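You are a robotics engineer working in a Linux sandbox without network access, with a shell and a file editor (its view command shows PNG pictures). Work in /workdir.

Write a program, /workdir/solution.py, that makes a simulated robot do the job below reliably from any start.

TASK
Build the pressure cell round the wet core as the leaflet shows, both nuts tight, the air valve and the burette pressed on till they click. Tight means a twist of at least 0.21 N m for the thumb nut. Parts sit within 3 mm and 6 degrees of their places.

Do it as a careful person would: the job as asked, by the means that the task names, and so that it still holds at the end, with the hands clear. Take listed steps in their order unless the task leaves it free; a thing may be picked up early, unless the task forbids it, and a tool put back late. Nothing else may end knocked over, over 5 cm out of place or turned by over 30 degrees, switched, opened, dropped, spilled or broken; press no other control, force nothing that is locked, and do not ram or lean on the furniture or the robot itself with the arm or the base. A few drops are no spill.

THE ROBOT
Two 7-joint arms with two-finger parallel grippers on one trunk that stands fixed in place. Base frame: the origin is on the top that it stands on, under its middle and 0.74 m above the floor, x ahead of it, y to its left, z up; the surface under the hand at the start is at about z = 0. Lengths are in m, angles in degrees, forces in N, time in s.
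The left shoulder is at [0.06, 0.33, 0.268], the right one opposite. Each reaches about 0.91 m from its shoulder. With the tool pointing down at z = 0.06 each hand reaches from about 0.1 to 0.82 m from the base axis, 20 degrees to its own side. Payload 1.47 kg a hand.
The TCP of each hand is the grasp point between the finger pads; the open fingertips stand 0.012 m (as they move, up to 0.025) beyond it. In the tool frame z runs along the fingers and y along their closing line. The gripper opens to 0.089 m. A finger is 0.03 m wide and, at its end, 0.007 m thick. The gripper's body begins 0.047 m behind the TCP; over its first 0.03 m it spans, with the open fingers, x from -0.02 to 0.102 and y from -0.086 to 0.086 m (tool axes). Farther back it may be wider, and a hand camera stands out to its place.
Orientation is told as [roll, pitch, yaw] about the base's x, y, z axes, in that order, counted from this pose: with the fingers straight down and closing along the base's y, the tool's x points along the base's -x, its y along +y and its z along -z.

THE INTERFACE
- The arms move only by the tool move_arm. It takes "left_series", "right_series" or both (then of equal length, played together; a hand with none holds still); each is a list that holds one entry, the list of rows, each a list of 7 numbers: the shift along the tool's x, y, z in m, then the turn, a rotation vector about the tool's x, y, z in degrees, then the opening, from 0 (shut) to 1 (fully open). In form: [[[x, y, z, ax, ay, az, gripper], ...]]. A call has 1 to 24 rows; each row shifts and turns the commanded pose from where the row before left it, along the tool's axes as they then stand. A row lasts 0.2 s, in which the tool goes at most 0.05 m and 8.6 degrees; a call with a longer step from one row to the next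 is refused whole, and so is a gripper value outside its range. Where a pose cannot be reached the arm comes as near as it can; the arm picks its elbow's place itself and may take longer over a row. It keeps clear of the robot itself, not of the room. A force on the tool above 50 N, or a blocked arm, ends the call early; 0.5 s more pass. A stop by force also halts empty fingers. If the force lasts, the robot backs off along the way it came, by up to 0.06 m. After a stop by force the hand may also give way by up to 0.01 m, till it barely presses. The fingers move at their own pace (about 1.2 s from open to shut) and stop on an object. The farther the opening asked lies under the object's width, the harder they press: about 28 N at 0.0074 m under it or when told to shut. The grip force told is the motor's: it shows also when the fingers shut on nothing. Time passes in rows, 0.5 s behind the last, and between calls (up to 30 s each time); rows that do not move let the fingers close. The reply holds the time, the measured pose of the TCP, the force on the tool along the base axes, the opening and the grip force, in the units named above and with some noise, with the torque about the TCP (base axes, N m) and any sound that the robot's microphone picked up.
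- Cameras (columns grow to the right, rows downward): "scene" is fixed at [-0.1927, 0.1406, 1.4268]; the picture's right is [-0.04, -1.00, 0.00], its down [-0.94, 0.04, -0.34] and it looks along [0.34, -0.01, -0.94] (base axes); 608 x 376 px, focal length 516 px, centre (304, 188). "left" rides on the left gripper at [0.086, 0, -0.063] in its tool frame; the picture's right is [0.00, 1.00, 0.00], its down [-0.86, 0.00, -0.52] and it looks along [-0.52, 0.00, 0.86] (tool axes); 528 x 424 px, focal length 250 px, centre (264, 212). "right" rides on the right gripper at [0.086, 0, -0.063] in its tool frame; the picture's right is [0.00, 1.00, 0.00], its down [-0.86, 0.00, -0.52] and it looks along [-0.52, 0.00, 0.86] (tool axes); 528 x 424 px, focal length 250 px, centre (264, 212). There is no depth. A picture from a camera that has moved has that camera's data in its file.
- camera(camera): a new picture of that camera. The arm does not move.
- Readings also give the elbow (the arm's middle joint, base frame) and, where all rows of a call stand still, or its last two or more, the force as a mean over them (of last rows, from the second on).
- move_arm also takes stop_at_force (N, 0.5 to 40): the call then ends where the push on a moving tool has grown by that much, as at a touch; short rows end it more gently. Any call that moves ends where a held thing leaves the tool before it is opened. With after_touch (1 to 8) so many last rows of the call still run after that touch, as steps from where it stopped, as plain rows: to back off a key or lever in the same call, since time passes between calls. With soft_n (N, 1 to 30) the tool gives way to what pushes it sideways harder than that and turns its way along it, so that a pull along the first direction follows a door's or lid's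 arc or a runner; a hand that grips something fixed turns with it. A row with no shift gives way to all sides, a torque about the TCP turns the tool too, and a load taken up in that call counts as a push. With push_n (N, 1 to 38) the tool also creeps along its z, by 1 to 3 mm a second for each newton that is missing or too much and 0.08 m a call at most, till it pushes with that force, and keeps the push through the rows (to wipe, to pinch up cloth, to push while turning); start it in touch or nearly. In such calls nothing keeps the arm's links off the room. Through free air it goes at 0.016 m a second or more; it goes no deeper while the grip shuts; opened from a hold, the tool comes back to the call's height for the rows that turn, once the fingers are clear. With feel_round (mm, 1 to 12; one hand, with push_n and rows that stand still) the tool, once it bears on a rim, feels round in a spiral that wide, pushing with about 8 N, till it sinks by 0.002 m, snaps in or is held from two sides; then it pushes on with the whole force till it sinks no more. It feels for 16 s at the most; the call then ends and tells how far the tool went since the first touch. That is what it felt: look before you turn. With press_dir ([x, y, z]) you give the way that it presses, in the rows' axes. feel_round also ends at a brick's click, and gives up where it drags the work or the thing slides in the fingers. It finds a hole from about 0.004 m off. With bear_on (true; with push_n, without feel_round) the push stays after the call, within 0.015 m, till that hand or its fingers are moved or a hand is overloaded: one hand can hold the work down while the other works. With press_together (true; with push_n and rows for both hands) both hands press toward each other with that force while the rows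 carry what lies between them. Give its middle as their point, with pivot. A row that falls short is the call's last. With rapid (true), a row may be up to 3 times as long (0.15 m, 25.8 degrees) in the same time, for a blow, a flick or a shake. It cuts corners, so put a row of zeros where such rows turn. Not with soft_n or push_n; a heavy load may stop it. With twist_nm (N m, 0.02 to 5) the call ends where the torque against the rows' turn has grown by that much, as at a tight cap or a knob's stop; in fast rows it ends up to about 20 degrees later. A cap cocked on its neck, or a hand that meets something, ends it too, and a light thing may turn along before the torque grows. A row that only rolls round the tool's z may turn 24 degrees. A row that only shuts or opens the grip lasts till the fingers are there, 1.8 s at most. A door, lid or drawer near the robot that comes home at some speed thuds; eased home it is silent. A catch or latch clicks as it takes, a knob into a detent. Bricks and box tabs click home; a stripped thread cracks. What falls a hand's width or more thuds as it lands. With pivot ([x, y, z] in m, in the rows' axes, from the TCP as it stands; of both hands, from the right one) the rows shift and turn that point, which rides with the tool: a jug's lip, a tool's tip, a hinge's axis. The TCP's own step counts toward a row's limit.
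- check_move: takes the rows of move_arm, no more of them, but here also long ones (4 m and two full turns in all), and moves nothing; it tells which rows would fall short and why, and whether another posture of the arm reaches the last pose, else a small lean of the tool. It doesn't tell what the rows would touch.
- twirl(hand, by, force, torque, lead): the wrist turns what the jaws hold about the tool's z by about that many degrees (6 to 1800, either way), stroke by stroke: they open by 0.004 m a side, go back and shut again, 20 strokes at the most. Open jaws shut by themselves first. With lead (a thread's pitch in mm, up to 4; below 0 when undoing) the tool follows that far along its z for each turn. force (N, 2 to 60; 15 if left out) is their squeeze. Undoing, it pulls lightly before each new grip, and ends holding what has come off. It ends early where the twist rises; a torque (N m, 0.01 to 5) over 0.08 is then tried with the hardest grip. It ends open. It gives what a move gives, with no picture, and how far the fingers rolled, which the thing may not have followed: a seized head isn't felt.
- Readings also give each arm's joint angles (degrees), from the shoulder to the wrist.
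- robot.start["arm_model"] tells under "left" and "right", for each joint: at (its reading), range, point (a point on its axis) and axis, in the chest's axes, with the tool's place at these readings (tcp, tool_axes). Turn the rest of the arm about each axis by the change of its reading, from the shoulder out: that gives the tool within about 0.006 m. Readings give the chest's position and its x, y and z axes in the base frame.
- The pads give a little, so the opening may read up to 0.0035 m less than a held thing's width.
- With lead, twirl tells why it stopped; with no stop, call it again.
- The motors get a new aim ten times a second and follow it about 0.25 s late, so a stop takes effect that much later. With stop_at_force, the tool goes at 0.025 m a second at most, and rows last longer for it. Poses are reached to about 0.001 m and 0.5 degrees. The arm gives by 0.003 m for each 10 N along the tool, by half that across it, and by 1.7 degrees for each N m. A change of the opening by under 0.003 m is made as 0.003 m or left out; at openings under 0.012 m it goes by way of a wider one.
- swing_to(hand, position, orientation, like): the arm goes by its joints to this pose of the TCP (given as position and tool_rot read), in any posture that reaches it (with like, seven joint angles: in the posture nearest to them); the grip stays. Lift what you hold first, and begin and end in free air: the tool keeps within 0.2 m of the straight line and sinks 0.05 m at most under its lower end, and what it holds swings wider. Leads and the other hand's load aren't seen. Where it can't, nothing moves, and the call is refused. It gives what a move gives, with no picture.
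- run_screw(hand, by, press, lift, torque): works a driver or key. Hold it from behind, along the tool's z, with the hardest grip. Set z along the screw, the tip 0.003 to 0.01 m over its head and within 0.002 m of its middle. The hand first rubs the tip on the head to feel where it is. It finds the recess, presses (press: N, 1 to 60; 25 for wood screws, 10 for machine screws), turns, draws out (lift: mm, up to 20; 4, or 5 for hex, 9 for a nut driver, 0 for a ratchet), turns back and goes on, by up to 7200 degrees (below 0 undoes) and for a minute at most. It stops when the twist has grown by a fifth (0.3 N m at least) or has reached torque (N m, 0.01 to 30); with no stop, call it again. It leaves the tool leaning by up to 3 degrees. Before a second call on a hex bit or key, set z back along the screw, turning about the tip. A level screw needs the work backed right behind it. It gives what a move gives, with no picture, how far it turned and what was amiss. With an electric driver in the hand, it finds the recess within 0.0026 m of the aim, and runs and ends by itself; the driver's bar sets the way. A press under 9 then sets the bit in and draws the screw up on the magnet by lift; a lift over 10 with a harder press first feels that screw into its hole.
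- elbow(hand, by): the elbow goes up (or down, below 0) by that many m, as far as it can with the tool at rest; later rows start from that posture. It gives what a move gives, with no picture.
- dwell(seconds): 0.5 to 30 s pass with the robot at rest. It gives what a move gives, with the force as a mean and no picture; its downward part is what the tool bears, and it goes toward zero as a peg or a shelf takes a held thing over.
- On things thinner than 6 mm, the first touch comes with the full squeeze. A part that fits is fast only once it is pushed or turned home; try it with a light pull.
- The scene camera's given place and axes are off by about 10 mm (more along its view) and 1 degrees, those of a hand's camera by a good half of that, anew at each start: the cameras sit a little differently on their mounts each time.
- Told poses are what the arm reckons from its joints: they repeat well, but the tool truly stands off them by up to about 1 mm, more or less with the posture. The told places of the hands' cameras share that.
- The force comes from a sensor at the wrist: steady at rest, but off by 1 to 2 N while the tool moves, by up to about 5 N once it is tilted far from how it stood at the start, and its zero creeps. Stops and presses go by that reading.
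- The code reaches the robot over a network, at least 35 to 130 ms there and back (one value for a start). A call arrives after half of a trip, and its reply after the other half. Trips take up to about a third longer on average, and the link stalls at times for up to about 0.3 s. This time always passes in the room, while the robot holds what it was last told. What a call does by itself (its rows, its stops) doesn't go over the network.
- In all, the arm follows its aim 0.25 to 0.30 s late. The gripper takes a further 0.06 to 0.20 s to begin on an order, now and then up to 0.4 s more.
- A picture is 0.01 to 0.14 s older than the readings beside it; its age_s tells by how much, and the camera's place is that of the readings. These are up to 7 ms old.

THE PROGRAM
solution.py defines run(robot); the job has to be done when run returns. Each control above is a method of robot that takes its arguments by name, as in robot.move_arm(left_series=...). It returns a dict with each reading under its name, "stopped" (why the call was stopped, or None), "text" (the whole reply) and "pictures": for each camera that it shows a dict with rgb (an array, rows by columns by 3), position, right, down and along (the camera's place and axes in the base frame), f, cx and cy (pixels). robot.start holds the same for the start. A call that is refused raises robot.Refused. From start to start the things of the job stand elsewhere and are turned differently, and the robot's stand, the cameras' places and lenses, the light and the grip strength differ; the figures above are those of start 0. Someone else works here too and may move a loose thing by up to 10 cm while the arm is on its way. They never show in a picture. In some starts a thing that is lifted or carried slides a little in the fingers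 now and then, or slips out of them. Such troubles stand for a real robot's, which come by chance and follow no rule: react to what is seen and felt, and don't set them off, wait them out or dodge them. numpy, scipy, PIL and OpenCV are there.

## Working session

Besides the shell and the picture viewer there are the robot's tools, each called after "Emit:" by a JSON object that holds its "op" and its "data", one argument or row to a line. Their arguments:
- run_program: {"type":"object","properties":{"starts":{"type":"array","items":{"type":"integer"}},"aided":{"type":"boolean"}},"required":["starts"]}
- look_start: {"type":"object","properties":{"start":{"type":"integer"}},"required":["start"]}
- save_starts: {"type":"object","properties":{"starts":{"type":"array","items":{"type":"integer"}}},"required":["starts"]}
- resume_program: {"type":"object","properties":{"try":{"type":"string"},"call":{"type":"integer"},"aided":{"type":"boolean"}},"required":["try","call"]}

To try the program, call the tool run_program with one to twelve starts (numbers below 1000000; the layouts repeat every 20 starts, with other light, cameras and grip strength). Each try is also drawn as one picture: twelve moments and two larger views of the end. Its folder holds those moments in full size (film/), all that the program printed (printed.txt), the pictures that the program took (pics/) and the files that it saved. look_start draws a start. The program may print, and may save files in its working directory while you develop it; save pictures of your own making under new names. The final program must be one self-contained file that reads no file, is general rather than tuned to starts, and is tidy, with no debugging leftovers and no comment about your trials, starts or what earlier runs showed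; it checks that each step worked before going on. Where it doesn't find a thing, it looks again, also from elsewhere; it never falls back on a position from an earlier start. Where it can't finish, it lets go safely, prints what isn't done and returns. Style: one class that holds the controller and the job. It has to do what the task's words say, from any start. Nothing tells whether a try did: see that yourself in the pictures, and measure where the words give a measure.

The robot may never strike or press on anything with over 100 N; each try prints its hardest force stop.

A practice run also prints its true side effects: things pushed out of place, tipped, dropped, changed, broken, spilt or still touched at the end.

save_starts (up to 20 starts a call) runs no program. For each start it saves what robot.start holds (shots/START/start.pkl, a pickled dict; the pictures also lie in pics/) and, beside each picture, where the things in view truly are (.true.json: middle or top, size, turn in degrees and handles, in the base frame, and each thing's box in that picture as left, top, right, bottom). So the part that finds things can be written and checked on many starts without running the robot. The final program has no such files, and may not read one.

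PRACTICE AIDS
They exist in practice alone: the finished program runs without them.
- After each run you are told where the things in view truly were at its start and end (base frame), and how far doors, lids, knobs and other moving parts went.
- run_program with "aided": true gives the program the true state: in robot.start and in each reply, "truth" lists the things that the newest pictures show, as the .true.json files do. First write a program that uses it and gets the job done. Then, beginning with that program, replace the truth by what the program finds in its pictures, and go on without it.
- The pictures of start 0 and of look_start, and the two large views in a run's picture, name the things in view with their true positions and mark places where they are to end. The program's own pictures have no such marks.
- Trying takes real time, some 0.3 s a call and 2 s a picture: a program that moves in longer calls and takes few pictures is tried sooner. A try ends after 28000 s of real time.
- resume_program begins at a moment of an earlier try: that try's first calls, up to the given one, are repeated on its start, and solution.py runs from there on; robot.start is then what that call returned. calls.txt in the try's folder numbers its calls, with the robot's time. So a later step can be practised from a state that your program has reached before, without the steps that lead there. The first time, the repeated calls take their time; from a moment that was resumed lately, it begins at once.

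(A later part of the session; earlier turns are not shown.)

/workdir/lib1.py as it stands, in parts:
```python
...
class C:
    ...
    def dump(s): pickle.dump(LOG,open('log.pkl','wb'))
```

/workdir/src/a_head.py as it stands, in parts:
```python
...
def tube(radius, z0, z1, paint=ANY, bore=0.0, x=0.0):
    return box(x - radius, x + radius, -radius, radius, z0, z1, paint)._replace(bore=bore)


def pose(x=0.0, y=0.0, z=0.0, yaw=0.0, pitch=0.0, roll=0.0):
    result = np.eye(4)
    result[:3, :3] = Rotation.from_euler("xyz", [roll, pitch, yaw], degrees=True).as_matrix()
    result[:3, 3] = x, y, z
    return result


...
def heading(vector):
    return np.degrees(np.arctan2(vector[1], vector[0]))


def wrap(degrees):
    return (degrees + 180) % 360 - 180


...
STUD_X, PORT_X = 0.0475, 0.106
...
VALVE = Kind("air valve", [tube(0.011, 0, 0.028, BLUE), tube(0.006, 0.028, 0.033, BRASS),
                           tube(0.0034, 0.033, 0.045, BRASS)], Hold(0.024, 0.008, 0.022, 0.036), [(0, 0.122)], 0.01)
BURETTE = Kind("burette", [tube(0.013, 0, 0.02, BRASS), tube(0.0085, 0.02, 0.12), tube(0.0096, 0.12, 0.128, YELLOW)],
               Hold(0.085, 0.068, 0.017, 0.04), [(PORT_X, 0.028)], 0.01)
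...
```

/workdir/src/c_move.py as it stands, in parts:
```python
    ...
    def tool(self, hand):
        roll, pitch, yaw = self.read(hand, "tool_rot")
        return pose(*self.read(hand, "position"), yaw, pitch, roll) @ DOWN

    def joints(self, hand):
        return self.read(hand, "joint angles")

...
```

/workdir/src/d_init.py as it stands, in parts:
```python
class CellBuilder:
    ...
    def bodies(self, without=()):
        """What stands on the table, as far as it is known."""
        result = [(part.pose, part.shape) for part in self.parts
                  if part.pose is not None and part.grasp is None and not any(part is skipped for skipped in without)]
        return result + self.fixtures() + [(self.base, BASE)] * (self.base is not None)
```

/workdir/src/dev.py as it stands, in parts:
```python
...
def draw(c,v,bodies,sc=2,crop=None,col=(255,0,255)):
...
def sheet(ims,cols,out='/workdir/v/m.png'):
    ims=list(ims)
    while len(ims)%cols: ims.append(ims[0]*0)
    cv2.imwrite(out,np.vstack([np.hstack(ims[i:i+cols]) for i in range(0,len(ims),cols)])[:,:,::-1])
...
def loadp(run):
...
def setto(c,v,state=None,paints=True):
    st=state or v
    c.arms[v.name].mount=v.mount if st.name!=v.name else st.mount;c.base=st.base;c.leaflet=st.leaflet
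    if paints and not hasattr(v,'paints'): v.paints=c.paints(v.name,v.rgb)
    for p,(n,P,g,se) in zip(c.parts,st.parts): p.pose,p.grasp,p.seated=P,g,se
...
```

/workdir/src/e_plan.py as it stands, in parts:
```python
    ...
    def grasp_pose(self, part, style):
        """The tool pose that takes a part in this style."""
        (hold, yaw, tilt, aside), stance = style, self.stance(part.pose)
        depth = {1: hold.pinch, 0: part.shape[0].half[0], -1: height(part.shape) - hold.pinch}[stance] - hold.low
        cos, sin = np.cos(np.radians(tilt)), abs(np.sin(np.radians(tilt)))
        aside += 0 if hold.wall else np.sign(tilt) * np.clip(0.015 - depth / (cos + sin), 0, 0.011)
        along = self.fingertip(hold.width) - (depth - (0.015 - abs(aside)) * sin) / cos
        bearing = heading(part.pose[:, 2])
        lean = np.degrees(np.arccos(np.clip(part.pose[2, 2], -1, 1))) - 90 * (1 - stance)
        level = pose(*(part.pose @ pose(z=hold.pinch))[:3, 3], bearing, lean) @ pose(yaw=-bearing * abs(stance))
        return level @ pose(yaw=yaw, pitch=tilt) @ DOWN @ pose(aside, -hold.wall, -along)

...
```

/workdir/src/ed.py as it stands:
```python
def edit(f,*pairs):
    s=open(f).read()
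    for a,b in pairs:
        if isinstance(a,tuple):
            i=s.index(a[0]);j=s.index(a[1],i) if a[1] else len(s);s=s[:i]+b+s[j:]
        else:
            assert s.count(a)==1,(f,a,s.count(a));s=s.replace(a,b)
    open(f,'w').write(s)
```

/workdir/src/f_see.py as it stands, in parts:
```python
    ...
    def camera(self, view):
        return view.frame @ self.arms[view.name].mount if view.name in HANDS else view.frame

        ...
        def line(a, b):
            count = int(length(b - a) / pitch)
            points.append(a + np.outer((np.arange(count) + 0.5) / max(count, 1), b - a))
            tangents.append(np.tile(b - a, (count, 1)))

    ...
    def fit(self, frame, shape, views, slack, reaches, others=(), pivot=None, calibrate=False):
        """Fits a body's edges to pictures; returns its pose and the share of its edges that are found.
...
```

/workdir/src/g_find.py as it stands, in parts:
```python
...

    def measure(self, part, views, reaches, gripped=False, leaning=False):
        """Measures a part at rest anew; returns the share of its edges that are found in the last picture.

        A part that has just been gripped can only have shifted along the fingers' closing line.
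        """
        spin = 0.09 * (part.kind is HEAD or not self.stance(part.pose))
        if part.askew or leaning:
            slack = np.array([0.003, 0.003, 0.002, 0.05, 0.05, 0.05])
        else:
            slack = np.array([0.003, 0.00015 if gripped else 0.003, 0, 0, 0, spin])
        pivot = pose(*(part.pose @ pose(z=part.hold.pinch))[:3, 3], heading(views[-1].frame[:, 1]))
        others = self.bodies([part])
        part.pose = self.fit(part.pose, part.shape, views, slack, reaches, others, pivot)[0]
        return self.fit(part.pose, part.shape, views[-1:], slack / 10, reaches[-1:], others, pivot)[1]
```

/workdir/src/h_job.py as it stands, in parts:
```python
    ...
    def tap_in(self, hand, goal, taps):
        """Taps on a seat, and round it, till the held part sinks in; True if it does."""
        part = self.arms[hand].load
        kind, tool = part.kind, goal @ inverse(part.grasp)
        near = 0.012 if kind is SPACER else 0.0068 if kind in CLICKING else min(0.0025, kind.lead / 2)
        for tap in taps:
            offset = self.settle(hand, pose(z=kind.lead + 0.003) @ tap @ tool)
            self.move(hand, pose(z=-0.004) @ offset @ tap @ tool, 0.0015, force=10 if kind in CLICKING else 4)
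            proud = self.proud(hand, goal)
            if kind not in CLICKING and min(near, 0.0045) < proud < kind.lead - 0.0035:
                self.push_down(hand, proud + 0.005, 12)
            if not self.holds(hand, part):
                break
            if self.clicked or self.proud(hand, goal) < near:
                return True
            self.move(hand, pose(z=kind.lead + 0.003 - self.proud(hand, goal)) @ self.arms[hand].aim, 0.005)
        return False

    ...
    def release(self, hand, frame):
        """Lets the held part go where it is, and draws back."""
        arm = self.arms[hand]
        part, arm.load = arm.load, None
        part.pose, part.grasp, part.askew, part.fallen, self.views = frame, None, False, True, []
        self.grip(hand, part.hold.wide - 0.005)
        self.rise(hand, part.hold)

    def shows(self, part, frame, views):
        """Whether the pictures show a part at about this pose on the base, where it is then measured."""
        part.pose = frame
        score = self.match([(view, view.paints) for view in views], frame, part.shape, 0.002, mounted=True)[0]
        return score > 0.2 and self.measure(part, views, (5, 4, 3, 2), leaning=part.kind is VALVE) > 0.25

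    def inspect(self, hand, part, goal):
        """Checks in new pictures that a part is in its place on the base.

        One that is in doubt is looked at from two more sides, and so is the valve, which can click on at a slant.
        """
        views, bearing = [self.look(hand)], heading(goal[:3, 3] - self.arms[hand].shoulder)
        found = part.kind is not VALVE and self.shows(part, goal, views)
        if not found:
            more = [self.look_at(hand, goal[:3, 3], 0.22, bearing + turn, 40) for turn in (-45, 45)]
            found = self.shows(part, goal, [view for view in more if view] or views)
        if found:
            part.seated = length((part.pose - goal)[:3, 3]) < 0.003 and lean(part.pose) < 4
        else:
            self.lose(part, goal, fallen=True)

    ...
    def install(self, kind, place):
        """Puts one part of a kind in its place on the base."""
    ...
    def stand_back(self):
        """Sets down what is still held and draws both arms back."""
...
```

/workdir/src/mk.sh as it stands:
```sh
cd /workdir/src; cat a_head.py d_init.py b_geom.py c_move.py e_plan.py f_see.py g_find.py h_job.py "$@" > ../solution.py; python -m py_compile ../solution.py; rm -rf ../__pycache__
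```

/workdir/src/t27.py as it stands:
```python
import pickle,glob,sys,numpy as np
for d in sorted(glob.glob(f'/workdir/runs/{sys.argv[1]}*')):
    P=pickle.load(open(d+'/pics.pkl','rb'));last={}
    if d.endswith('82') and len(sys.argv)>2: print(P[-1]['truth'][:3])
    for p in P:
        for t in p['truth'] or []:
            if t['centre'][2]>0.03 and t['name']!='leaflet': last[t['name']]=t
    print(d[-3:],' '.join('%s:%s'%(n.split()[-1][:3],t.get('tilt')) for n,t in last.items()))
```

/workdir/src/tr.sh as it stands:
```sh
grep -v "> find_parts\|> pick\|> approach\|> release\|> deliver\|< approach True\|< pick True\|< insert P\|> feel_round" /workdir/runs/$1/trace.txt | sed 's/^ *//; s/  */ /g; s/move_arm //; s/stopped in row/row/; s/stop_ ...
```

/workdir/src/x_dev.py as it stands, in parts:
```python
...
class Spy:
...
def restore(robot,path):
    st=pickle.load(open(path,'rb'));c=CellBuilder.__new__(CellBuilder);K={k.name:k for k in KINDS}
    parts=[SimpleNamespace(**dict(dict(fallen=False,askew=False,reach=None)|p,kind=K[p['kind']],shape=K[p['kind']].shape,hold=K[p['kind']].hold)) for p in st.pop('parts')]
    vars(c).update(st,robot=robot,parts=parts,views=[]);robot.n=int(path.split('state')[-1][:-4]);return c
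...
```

```bash
cd /workdir/src; python - <<'E'
from ed import edit
edit('a_head.py',('def wrap(degrees):','''def incline(frame):
    return np.degrees(np.arccos(np.clip(frame[2, 2], -1, 1)))


def wrap(degrees):'''))
edit('e_plan.py',('''        bearing = heading(part.pose[:, 2])
        lean = np.degrees(np.arccos(np.clip(part.pose[2, 2], -1, 1))) - 90 * (1 - stance)
''','''        bearing, lean = heading(part.pose[:, 2]), incline(part.pose) - 90 * (1 - stance)
'''))
edit('h_job.py',('lean(part.pose) < 4','incline(part.pose) < 4'),('0.0068 if','0.0074 if'))
E
cat > x_exp.py <<'E'
def run(robot):
    robot=Spy(robot);c=restore(robot,'/workdir/runs/026_start155/state307.pkl');c.reply=robot.start
    h='left';c.arms[h].aim=c.tool(h);c.arms[h].opening=0.0;c.arms[h].parked=False
    c.arms['right'].aim=c.tool('right');print(c.arms['right'].parked,c.joints('right'))
    part=[p for p in c.parts if p.kind is VALVE][0];goal=pose(0.4146,0.181,0.1214);c.arms[h].load=part
    try:
        c.release(h,goal);c.inspect(h,part,goal);print(part.seated,part.pose,incline(part.pose))
        if not part.seated: c.install(VALVE,pose(0,0,0.122))
        c.install(BURETTE,pose(PORT_X,0,0.028));c.stand_back()
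    except Exception: traceback.print_exc()
    pickle.dump(PICS,open('pics.pkl','wb'))
E
sh mk.sh x_dev.py x_exp.py
```

```text
(no output)
```

Emit:
{"op": "resume_program", "data": {
  "try": "026_start155",
  "call": 345,
  "aided": true
}}

```text
start 155: the program ran to its end; ended at 864 s after 34 calls; force stops 0; side effects: none; picture: runs/028_start155/film.png
truly, at the start (base frame, m): porous disc middle [0.524, 0.43, 0.006], turned 166.0 degrees; seal sleeve middle [0.403, 0.354, 0.008], turned -24.0 degrees; wet core middle [0.52, 0.285, 0.025], turned 106.0 degrees; seal collar middle [0.681, 0.319, 0.007], turned 92.0 degrees; cell head middle [0.297, 0.176, 0.018], turned -144.0 degrees; spacer middle [0.403, 0.017, 0.005], turned 11.0 degrees; spacer middle [0.266, 0.042, 0.005], turned 8.0 degrees; air valve middle [0.468, 0.051, 0.011], turned -177.0 degrees; burette middle [0.32, -0.055, 0.064], turned 161.0 degrees; thumb nut middle [0.144, 0.083, 0.008], turned -49.0 degrees; thumb nut middle [0.502, 0.089, 0.008], turned -159.0 degrees; leaflet middle [0.536, -0.086, 0.133], turned -133.0 degrees
truly, at the end (base frame, m): seal sleeve middle [0.414, 0.18, 0.042], turned -73.0 degrees; wet core middle [0.415, 0.18, 0.066], turned 76.0 degrees; seal collar middle [0.414, 0.18, 0.089], turned 43.0 degrees; cell head middle [0.414, 0.18, 0.113], turned -135.0 degrees; spacer middle [0.38, 0.146, 0.112], turned -50.0 degrees; spacer middle [0.448, 0.213, 0.112], turned 23.0 degrees; air valve middle [0.416, 0.181, 0.145], turned 46.0 degrees; burette middle [0.339, 0.106, 0.092], turned -169.0 degrees; thumb nut middle [0.447, 0.214, 0.125], turned 106.0 degrees; thumb nut middle [0.38, 0.147, 0.125], turned -45.0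 degrees
True [ -3.8 -52.1   0.7 107.1   0.9 125.  128. ]
True [[ 0.9994 -0.0006  0.0341  0.4151]
 [-0.0006  0.9994  0.0355  0.1805]
 [-0.0341 -0.0355  0.9988  0.1217]
 [ 0.      0.      0.      1.    ]] 2.820738903057611
```

```bash
cd /workdir/src; cat > t40.py <<'E'
from dev import *
c,V=loadp('028_start155');ims=[]
print([(v.n,v.ctx) for v in V])
F=[x for x in V[3].parts if x[0]=='air valve'][0][1]
for i in (0,1,2):
    v=V[i];setto(c,v,V[3],False);print(c.camera(v)[:3,3]-F[:3,3],[ (t['centre'],t['tilt'],t['yaw']) for t in v.truth if t['name']=='air valve'])
    ims.append(draw(c,v,[(F,VALVE.shape)],6,(440,520)))
sheet(ims,3)
part=[p for p in c.parts if p.kind is VALVE][0]
for S in ([0],[1],[2],[1,2],[0,1,2]):
  for reaches in ((5,4,3,2),(7,5,4,3,2,2,2)):
    part.pose=pose(0.4146,0.181,0.1214);s=c.measure(part,[V[i] for i in S],reaches,leaning=True);print(S,part.pose[:3,3],np.degrees(part.pose[:2,2]).round(1),s)
E
python t40.py
```

```text
[(0, 'inspect'), (1, 'inspect'), (2, 'inspect'), (3, 'install/pick/approach'), (4, 'install/pick/approach'), (5, 'install/pick/approach'), (6, 'install/pick'), (7, 'install/deliver/insert'), (8, 'install/deliver/insert'), (9, 'install/deliver/inspect')]
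[0.0919 0.0855 0.0877] [([0.416, 0.181, 0.145], 5, 46.0)]
[-0.0542  0.1315  0.1685] [([0.416, 0.181, 0.145], 5, 46.0)]
[-0.1309 -0.0533  0.1688] [([0.416, 0.181, 0.145], 5, 46.0)]
[0] [0.4142 0.1791 0.1204] [0.8 0.8] 0.8416666666666667
[0] [0.4142 0.1791 0.1204] [0.8 0.8] 0.8416666666666667
[1] [0.4147 0.1803 0.1212] [2.9 1.7] 0.7555555555555555
[1] [0.4147 0.1806 0.1213] [2.6 1.6] 0.7472527472527473
[2] [0.4156 0.1808 0.1218] [0.7 1.4] 0.83
[2] [0.4157 0.1808 0.1218] [0.7 1.4] 0.797979797979798
[1, 2] [0.4151 0.1805 0.1217] [2. 2.] 0.8080808080808081
[1, 2] [0.4151 0.1805 0.1217] [1.9 1.9] 0.8080808080808081
[0, 1, 2] [0.4153 0.1804 0.1216] [1.9 1.7] 0.83
[0, 1, 2] [0.415  0.18   0.1213] [2.6 2.7] 0.8421052631578947
```

View /workdir/v/m.png

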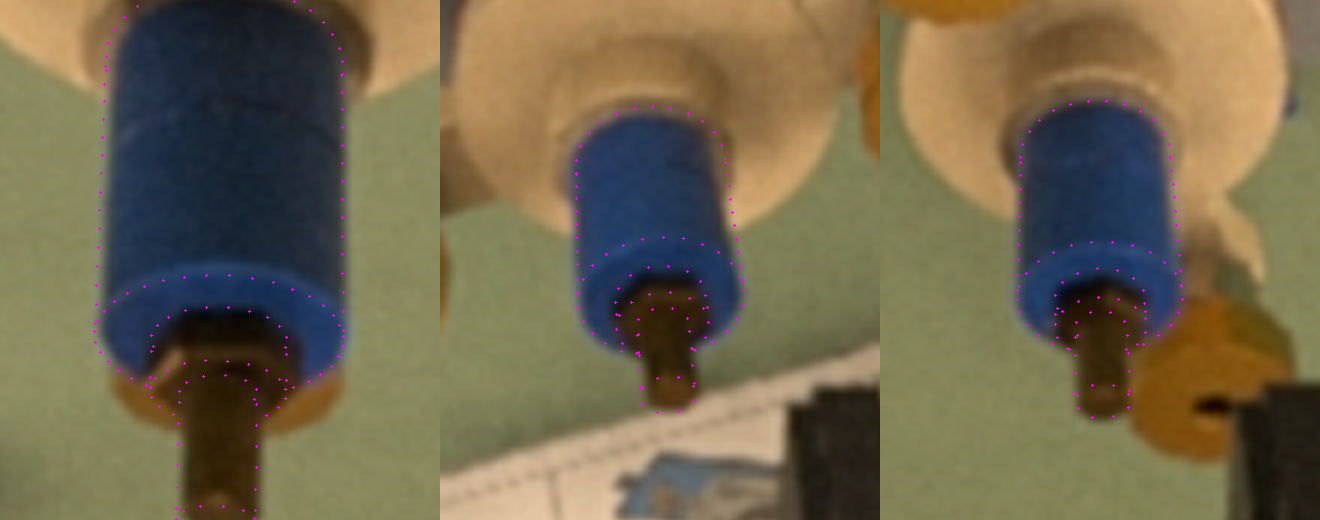

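```bash
cd /workdir/src; cat > t40.py <<'E'
from dev import *
c,V=loadp('028_start155');ims=[]
for i in (0,1,2): setto(c,V[i],V[3],False)
part=[p for p in c.parts if p.kind is VALVE][0];G=pose(0.4146,0.181,0.1214);others=c.bodies([part])
shapes={'old':VALVE.shape,'hex':[tube(0.011,0,0.028),tube(0.0066,0.028,0.033),tube(0.0034,0.033,0.045)],'r':[tube(0.0107,0,0.028),tube(0.0066,0.028,0.033),tube(0.0034,0.033,0.045)],'hex2':[tube(0.011,0,0.028),tube(0.0066,0.028,0.0325),tube(0.0032,0.0325,0.045)]}
for n,sh in shapes.items():
  for S in ([0],[1],[2],[1,2],[0,1,2]):
    out=[]
    for reaches in ((5,4,3,2),(5,4,3,2,2,2,2)):
        F,s=c.fit(G,sh,[V[i] for i in S],[0.003,0.003,0.002,0.2,0.2,0],reaches,others,G@pose(z=0.024));out+=[(F-G)[:3,3].round(4)*1e3,np.degrees(F[:2,2]).round(1),round(s,2)]
    print(n,S,*out)
sheet([draw(c,V[i],[(F,sh)],6,(440,620)) for i in (0,1,2)],3)
E
python t40.py
```

```text
old [0] [-0.7 -2.2 -1. ] [1.4 1.3] 0.84 [-0.6 -2.1 -1. ] [1.3 1.3] 0.84
old [1] [-0.1 -1.6 -0.4] [3.7 2.9] 0.82 [ 0.  -1.6 -0.4] [3.3 3.1] 0.82
old [2] [ 0.8 -0.4  0.3] [1.4 1.9] 0.84 [ 0.9 -0.4  0.3] [1.3 1.9] 0.83
old [1, 2] [ 0.2 -0.8  0.3] [2.6 2.7] 0.8 [ 0.3 -0.7  0.3] [2.5 2.6] 0.79
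old [0, 1, 2] [ 0.4 -1.   0.2] [2.5 2.6] 0.8 [ 0.5 -1.   0.3] [2.4 2.4] 0.79
hex [0] [-0.4 -1.9 -1.1] [0.6 0.6] 0.82 [-0.5 -2.  -1. ] [0.8 0.8] 0.8
hex [1] [-0.4 -1.4 -0.4] [3.9 2.9] 0.76 [-0.1 -1.3 -0.4] [3.3 2.7] 0.76
hex [2] [ 0.9 -0.5  0.2] [1.4 2.2] 0.73 [ 0.8 -0.4  0.2] [1.4 2. ] 0.73
hex [1, 2] [ 0.3 -1.   0.2] [2.5 3. ] 0.78 [ 0.1 -0.7  0.1] [2.7 2.5] 0.72
hex [0, 1, 2] [ 0.5 -1.   0.3] [2.  2.3] 0.74 [ 0.5 -0.9  0.3] [2.  2.2] 0.74
r [0] [ 0.8 -0.8 -0.3] [0.8 0.8] 0.8 [ 0.8 -0.7 -0.2] [0.7 0.7] 0.79
r [1] [-0.  -1.9 -0.2] [3.3 3.9] 0.8 [-0.1 -1.9 -0.2] [3.4 3.8] 0.79
r [2] [ 0.6 -0.8  0.4] [1.1 2.2] 0.76 [ 0.7 -0.8  0.3] [1.  2.2] 0.74
r [1, 2] [-0.1 -1.3  0.2] [3.  3.4] 0.76 [-0.1 -1.3  0.2] [3.  3.4] 0.75
r [0, 1, 2] [ 0.2 -1.3  0. ] [2.9 3. ] 0.74 [-0.2 -1.7 -0.4] [3.9 3.8] 0.76
hex2 [0] [-0.6 -2.  -0.9] [1.3 1.3] 0.79 [-0.7 -2.2 -0.9] [1.5 1.5] 0.79
hex2 [1] [-0.3 -1.3 -0.5] [4.1 2.1] 0.77 [-0.1 -1.5 -0.5] [3.9 2.4] 0.77
hex2 [2] [ 0.8 -0.4  0.2] [1.2 1.8] 0.69 [ 0.9 -0.4  0.2] [1.3 1.8] 0.76
hex2 [1, 2] [ 0.2 -0.6  0.3] [2.4 2.3] 0.74 [ 0.2 -0.6  0.3] [2.4 2.2] 0.72
hex2 [0, 1, 2] [ 0.2 -1.3 -0.1] [3.1 3.1] 0.74 [ 0.  -1.5 -0.3] [3.6 3.5] 0.75
```

View /workdir/v/m.png

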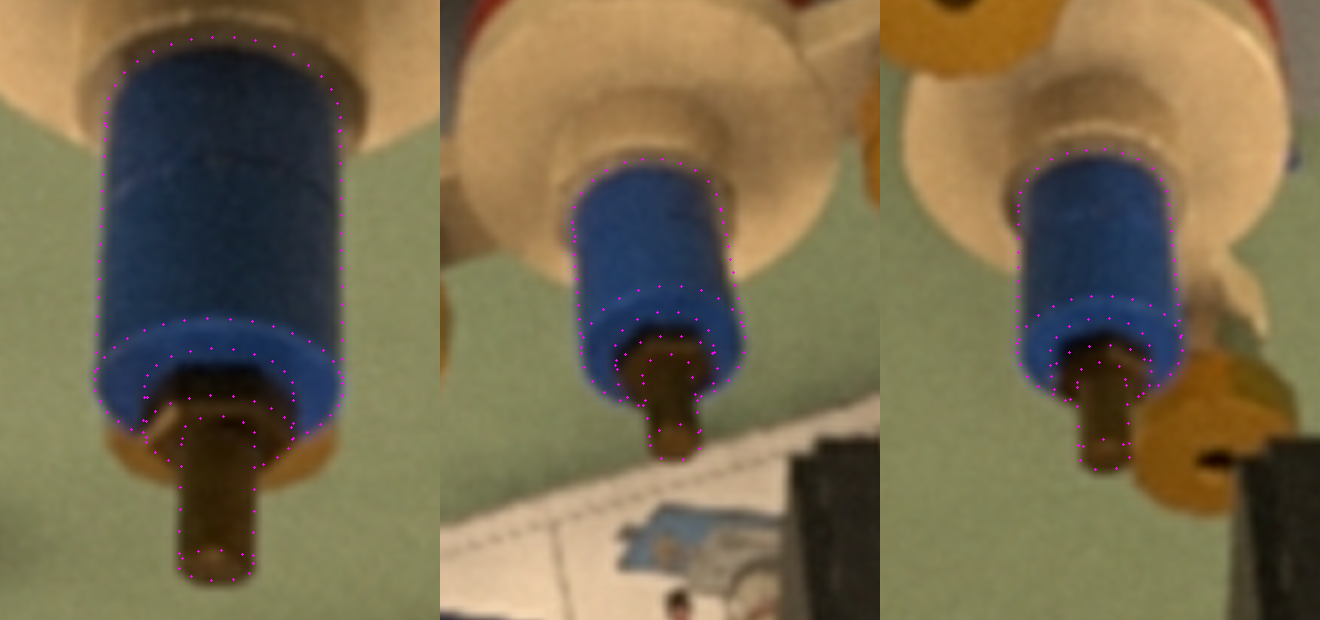

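```bash
cd /workdir/src; python - <<'E'
from ed import edit
edit('g_find.py',('gripped=False, leaning=False):','gripped=False, lean=0.0):'),
('''        if part.askew or leaning:
            slack = np.array([0.003, 0.003, 0.002, 0.05, 0.05, 0.05])
''','''        if part.askew or lean:
            slack = np.array([0.003, 0.003, 0.002] + [lean or 0.05] * 3)
'''),
('''        A part that has just been gripped can only have shifted along the fingers' closing line.
''','''        A part that has just been gripped can only have shifted along the fingers' closing line.
        With a lean (rad), it may stand at about so much of a slant.
'''))
edit('h_job.py',('leaning=part.kind is VALVE)','lean=0.2 * (part.kind is VALVE))'),('incline(part.pose) < 4','incline(part.pose) < 3.2'))
E
sh mk.sh x_dev.py x_exp.py
```

```text
(no output)
```

Emit:
{"op": "resume_program", "data": {
  "try": "026_start155",
  "call": 345,
  "aided": true
}}

```text
start 155: the program ran to its end; ended at 904 s after 64 calls; force stops 0; side effects: none; picture: runs/029_start155/film.png
truly, at the start (base frame, m): porous disc middle [0.524, 0.43, 0.006], turned 166.0 degrees; seal sleeve middle [0.403, 0.354, 0.008], turned -24.0 degrees; wet core middle [0.52, 0.285, 0.025], turned 106.0 degrees; seal collar middle [0.681, 0.319, 0.007], turned 92.0 degrees; cell head middle [0.297, 0.176, 0.018], turned -144.0 degrees; spacer middle [0.403, 0.017, 0.005], turned 11.0 degrees; spacer middle [0.266, 0.042, 0.005], turned 8.0 degrees; air valve middle [0.468, 0.051, 0.011], turned -177.0 degrees; burette middle [0.32, -0.055, 0.064], turned 161.0 degrees; thumb nut middle [0.144, 0.083, 0.008], turned -49.0 degrees; thumb nut middle [0.502, 0.089, 0.008], turned -159.0 degrees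; leaflet middle [0.536, -0.086, 0.133], turned -133.0 degrees
truly, at the end (base frame, m): seal sleeve middle [0.414, 0.18, 0.042], turned -73.0 degrees; wet core middle [0.415, 0.18, 0.066], turned 76.0 degrees; seal collar middle [0.414, 0.18, 0.089], turned 43.0 degrees; cell head middle [0.414, 0.18, 0.113], turned -135.0 degrees; spacer middle [0.38, 0.146, 0.112], turned -50.0 degrees; spacer middle [0.448, 0.213, 0.112], turned 23.0 degrees; air valve middle [0.414, 0.18, 0.144], turned 45.0 degrees; burette middle [0.339, 0.106, 0.092], turned -180.0 degrees; thumb nut middle [0.447, 0.214, 0.125], turned 106.0 degrees; thumb nut middle [0.38, 0.147, 0.125], turned -45.0 degrees
True [ -3.8 -52.1   0.7 107.1   0.9 125.  128. ]
False [[ 0.9991 -0.0015  0.0427  0.4149]
 [-0.0011  0.9981  0.0614  0.1798]
 [-0.0427 -0.0614  0.9972  0.1216]
 [ 0.      0.      0.      1.    ]] 4.287323807756401
```

```bash
cd /workdir/src; sh tr.sh 029_start155 200 | head -70; python t27.py 029
```

```text
> inspect (left,air valve,P[0.4146 0.181 0.1214]/0) t=819 #309 w=9
match 0.73
measure (air valve,(view1,view2)) P[0.4149 0.1798 0.1216]/4 0.8351
> install (air valve,P[0. 0. 0.122]/0) t=828 #314 w=26
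plan (air valve,P[0.4139 0.1803 0.122 ]/0,0) = (left,S(30,0,0),[ 20 -15 0 132 5 65 -132])
measure (air valve,(view3)) P[0.4149 0.1795 0.1216]/4 0.8131
measure (air valve,(view3,view4)) P[0.4149 0.1798 0.1216]/4 0.7203
#321 {'f': 8} [0.4163, 0.1816, 0.1545] [-2.1, 3.8, 30.0] w 0.0357 F [-1.0, -0.4, -1.0] M [0.08, -0.14, 0.0] {}
measure (air valve,(view4,view5)) P[0.4156 0.1799 0.1216]/4 0.6829
#323 {'f': 8} [0.4163, 0.1817, 0.1547] [-2.1, 3.8, 30.0] w 0.0357 F [-1.1, -0.2, -1.0] M [0.06, -0.16, 0.01] {}
measure (air valve,(view6)) P[0.4157 0.1798 0.1216]/4 0.5398
#326 {} [0.4169, 0.1818, 0.2344] [-2.1, 3.8, 30.0] w 0.0217 F [-0.8, -0.2, -1.0] M [0.07, -0.13, 0.0] {'heard': 'pop'}
> insert (left,air valve,P[0.4139 0.1803 0.122 ]/0) t=841 #328 w=56
load view7 shift [1.53 0.22 1.46] turn [ 0. 3.6 -0. ]
load view8 shift [ 0.01 0.03 -0. ] turn [-0. -0. -0.]
base fit [-0.53 0.55 -0.14] -0.04 share 0.88
settle (left,P[0.4122 0.1802 0.1695]/4) = P[-0.0003 -0.0003 0.0006]/0
#335 {'f': 10} [0.4132, 0.1796, 0.1613] [-0.5, -3.6, 29.8] w 0.0217 F [-0.6, -1.1, -1.0] M [0.09, -0.25, -0.03] {'stopped': 'row 11 (left hand): the force on t'}
proud 4.8 side [ 1.03 -0.79]
proud 4.8 side [ 1.03 -0.79]
> press_home (left,P[0.4134 0.1809 0.1219]/0) t=850 #335 w=85
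#336 {'f': 14} [0.4132, 0.1793, 0.1605] [-0.5, -3.6, 29.8] w 0.0217 F [-1.6, -0.6, 1.1] M [0.1, -0.24, -0.01] {'stopped': 'row 6 (left hand): the force on th'}
proud 4.0 side [ 1.03 -1.09]
#337 {'f': 20} [0.4133, 0.1795, 0.1559] [-0.5, -3.6, 29.7] w 0.0217 F [-1.2, -0.7, 0.1] M [0.16, -0.29, -0.01] {'stopped': 'row 8 (left hand): the force on th', 'heard': 'snap'}
#338 {'f': 20} [0.4133, 0.1795, 0.1559] [-0.5, -3.6, 29.7] w 0.0217 F [-1.1, -0.8, 0.2] M [0.13, -0.22, 0.01] {'stopped': 'row 7 (left hand): the force on th'}
< press_home True
> inspect (left,air valve,P[0.4134 0.1809 0.1219]/0) t=858 #340 w=114
match 0.74
measure (air valve,(view10,view11)) P[0.4142 0.1798 0.1206]/0 0.8023
> install (burette,P[0.106 0. 0.028]/0) t=869 #345 w=135
plan (burette,P[0.3387 0.1057 0.028 ]/0,0) = (left,S(345,0,0),[ 56 -2 0 113 0 69 -139])
measure (burette,(view12)) P[ 0.3198 -0.055 0. ]/0 0.9358
measure (burette,(view12,view13)) P[ 0.3197 -0.0551 0. ]/0 0.8848
#352 {'f': 8} [0.32, -0.0554, 0.0932] [0.1, 0.0, -14.8] w 0.0395 F [-1.3, -0.2, -0.7] M [0.08, -0.21, -0.01] {}
measure (burette,(view13,view14)) P[ 0.3194 -0.055 0. ]/0 0.8358
#354 {'f': 8} [0.3199, -0.0553, 0.0935] [0.0, 0.0, -14.9] w 0.0395 F [-1.3, -0.2, -0.9] M [0.09, -0.21, 0.0] {}
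measure (burette,(view15)) P[ 0.3193 -0.055 0. ]/0 0.8672
> insert (left,burette,P[0.3387 0.1057 0.028 ]/0) t=886 #359 w=165
load view16 shift [ 1.29 -0.01 12.21] turn [-0. 0.9 0. ]
load view17 shift [-0.02 -0.13 0. ] turn [-0. -0. -0.]
base fit [0.4 0.71 0.12] -0.13 share 0.86
settle (left,P[0.3391 0.1066 0.1468]/1) = P[ 0.0001 -0.0002 0.0001]/0
#364 {'f': 10} [0.3397, 0.1061, 0.1349] [0.2, -0.7, 14.8] w 0.0164 F [-1.5, -0.1, -0.1] M [0.07, -0.18, -0.01] {'stopped': 'row 12 (left hand): the force on t'}
proud 1.1 side [ 0.12 -0.28]
proud 1.1 side [ 0.12 -0.28]
> press_home (left,P[0.3389 0.1066 0.0281]/0) t=894 #364 w=183
#365 {'f': 14} [0.3396, 0.1062, 0.1349] [0.2, -0.8, 14.7] w 0.0164 F [-1.9, -0.2, 0.0] M [0.08, -0.26, -0.02] {'stopped': 'row 5 (left hand): the force on th'}
proud 1.1 side [ 0.19 -0.13]
#366 {'f': 20} [0.3401, 0.1063, 0.1336] [0.1, -0.7, 14.8] w 0.0164 F [-1.6, 0.2, -2.0] M [0.05, -0.3, 0.0] {'stopped': 'row 7 (left hand): the force on th', 'heard': 'snap'}
#367 {'f': 20} [0.3401, 0.1063, 0.1336] [0.1, -0.7, 14.8] w 0.0164 F [-1.5, 0.3, -0.4] M [0.09, -0.24, -0.02] {'stopped': 'row 6 (left hand): the force on th'}
< press_home True
> inspect (left,burette,P[0.3389 0.1066 0.0281]/0) t=902 #369 w=198
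match 0.58
measure (burette,(view18)) P[0.3391 0.1061 0.0281]/0 0.8689
> stand_back () t=902 #370 w=199
155 sle:0 cor:0 col:0 hea:0 val:0 bur:0 nut:0 spa:0
```

```bash
cd /workdir/src; sh mk.sh z_run.py; awk 'length>120' ../solution.py | wc -l; wc -l ../solution.py; tail -8 ../solution.py; python -m pyflakes ../solution.py 2>&1 | head
```

```text
0
1365 ../solution.py
                steps.pop(0)
        except (Unfinished, self.robot.Refused) as trouble:
            print(f"Stopped: {trouble}. Not done: {', '.join(step[0] for step in steps)}.")
        self.stand_back()


def run(robot):
    CellBuilder(robot).build()
python3.13: No module named pyflakes
```

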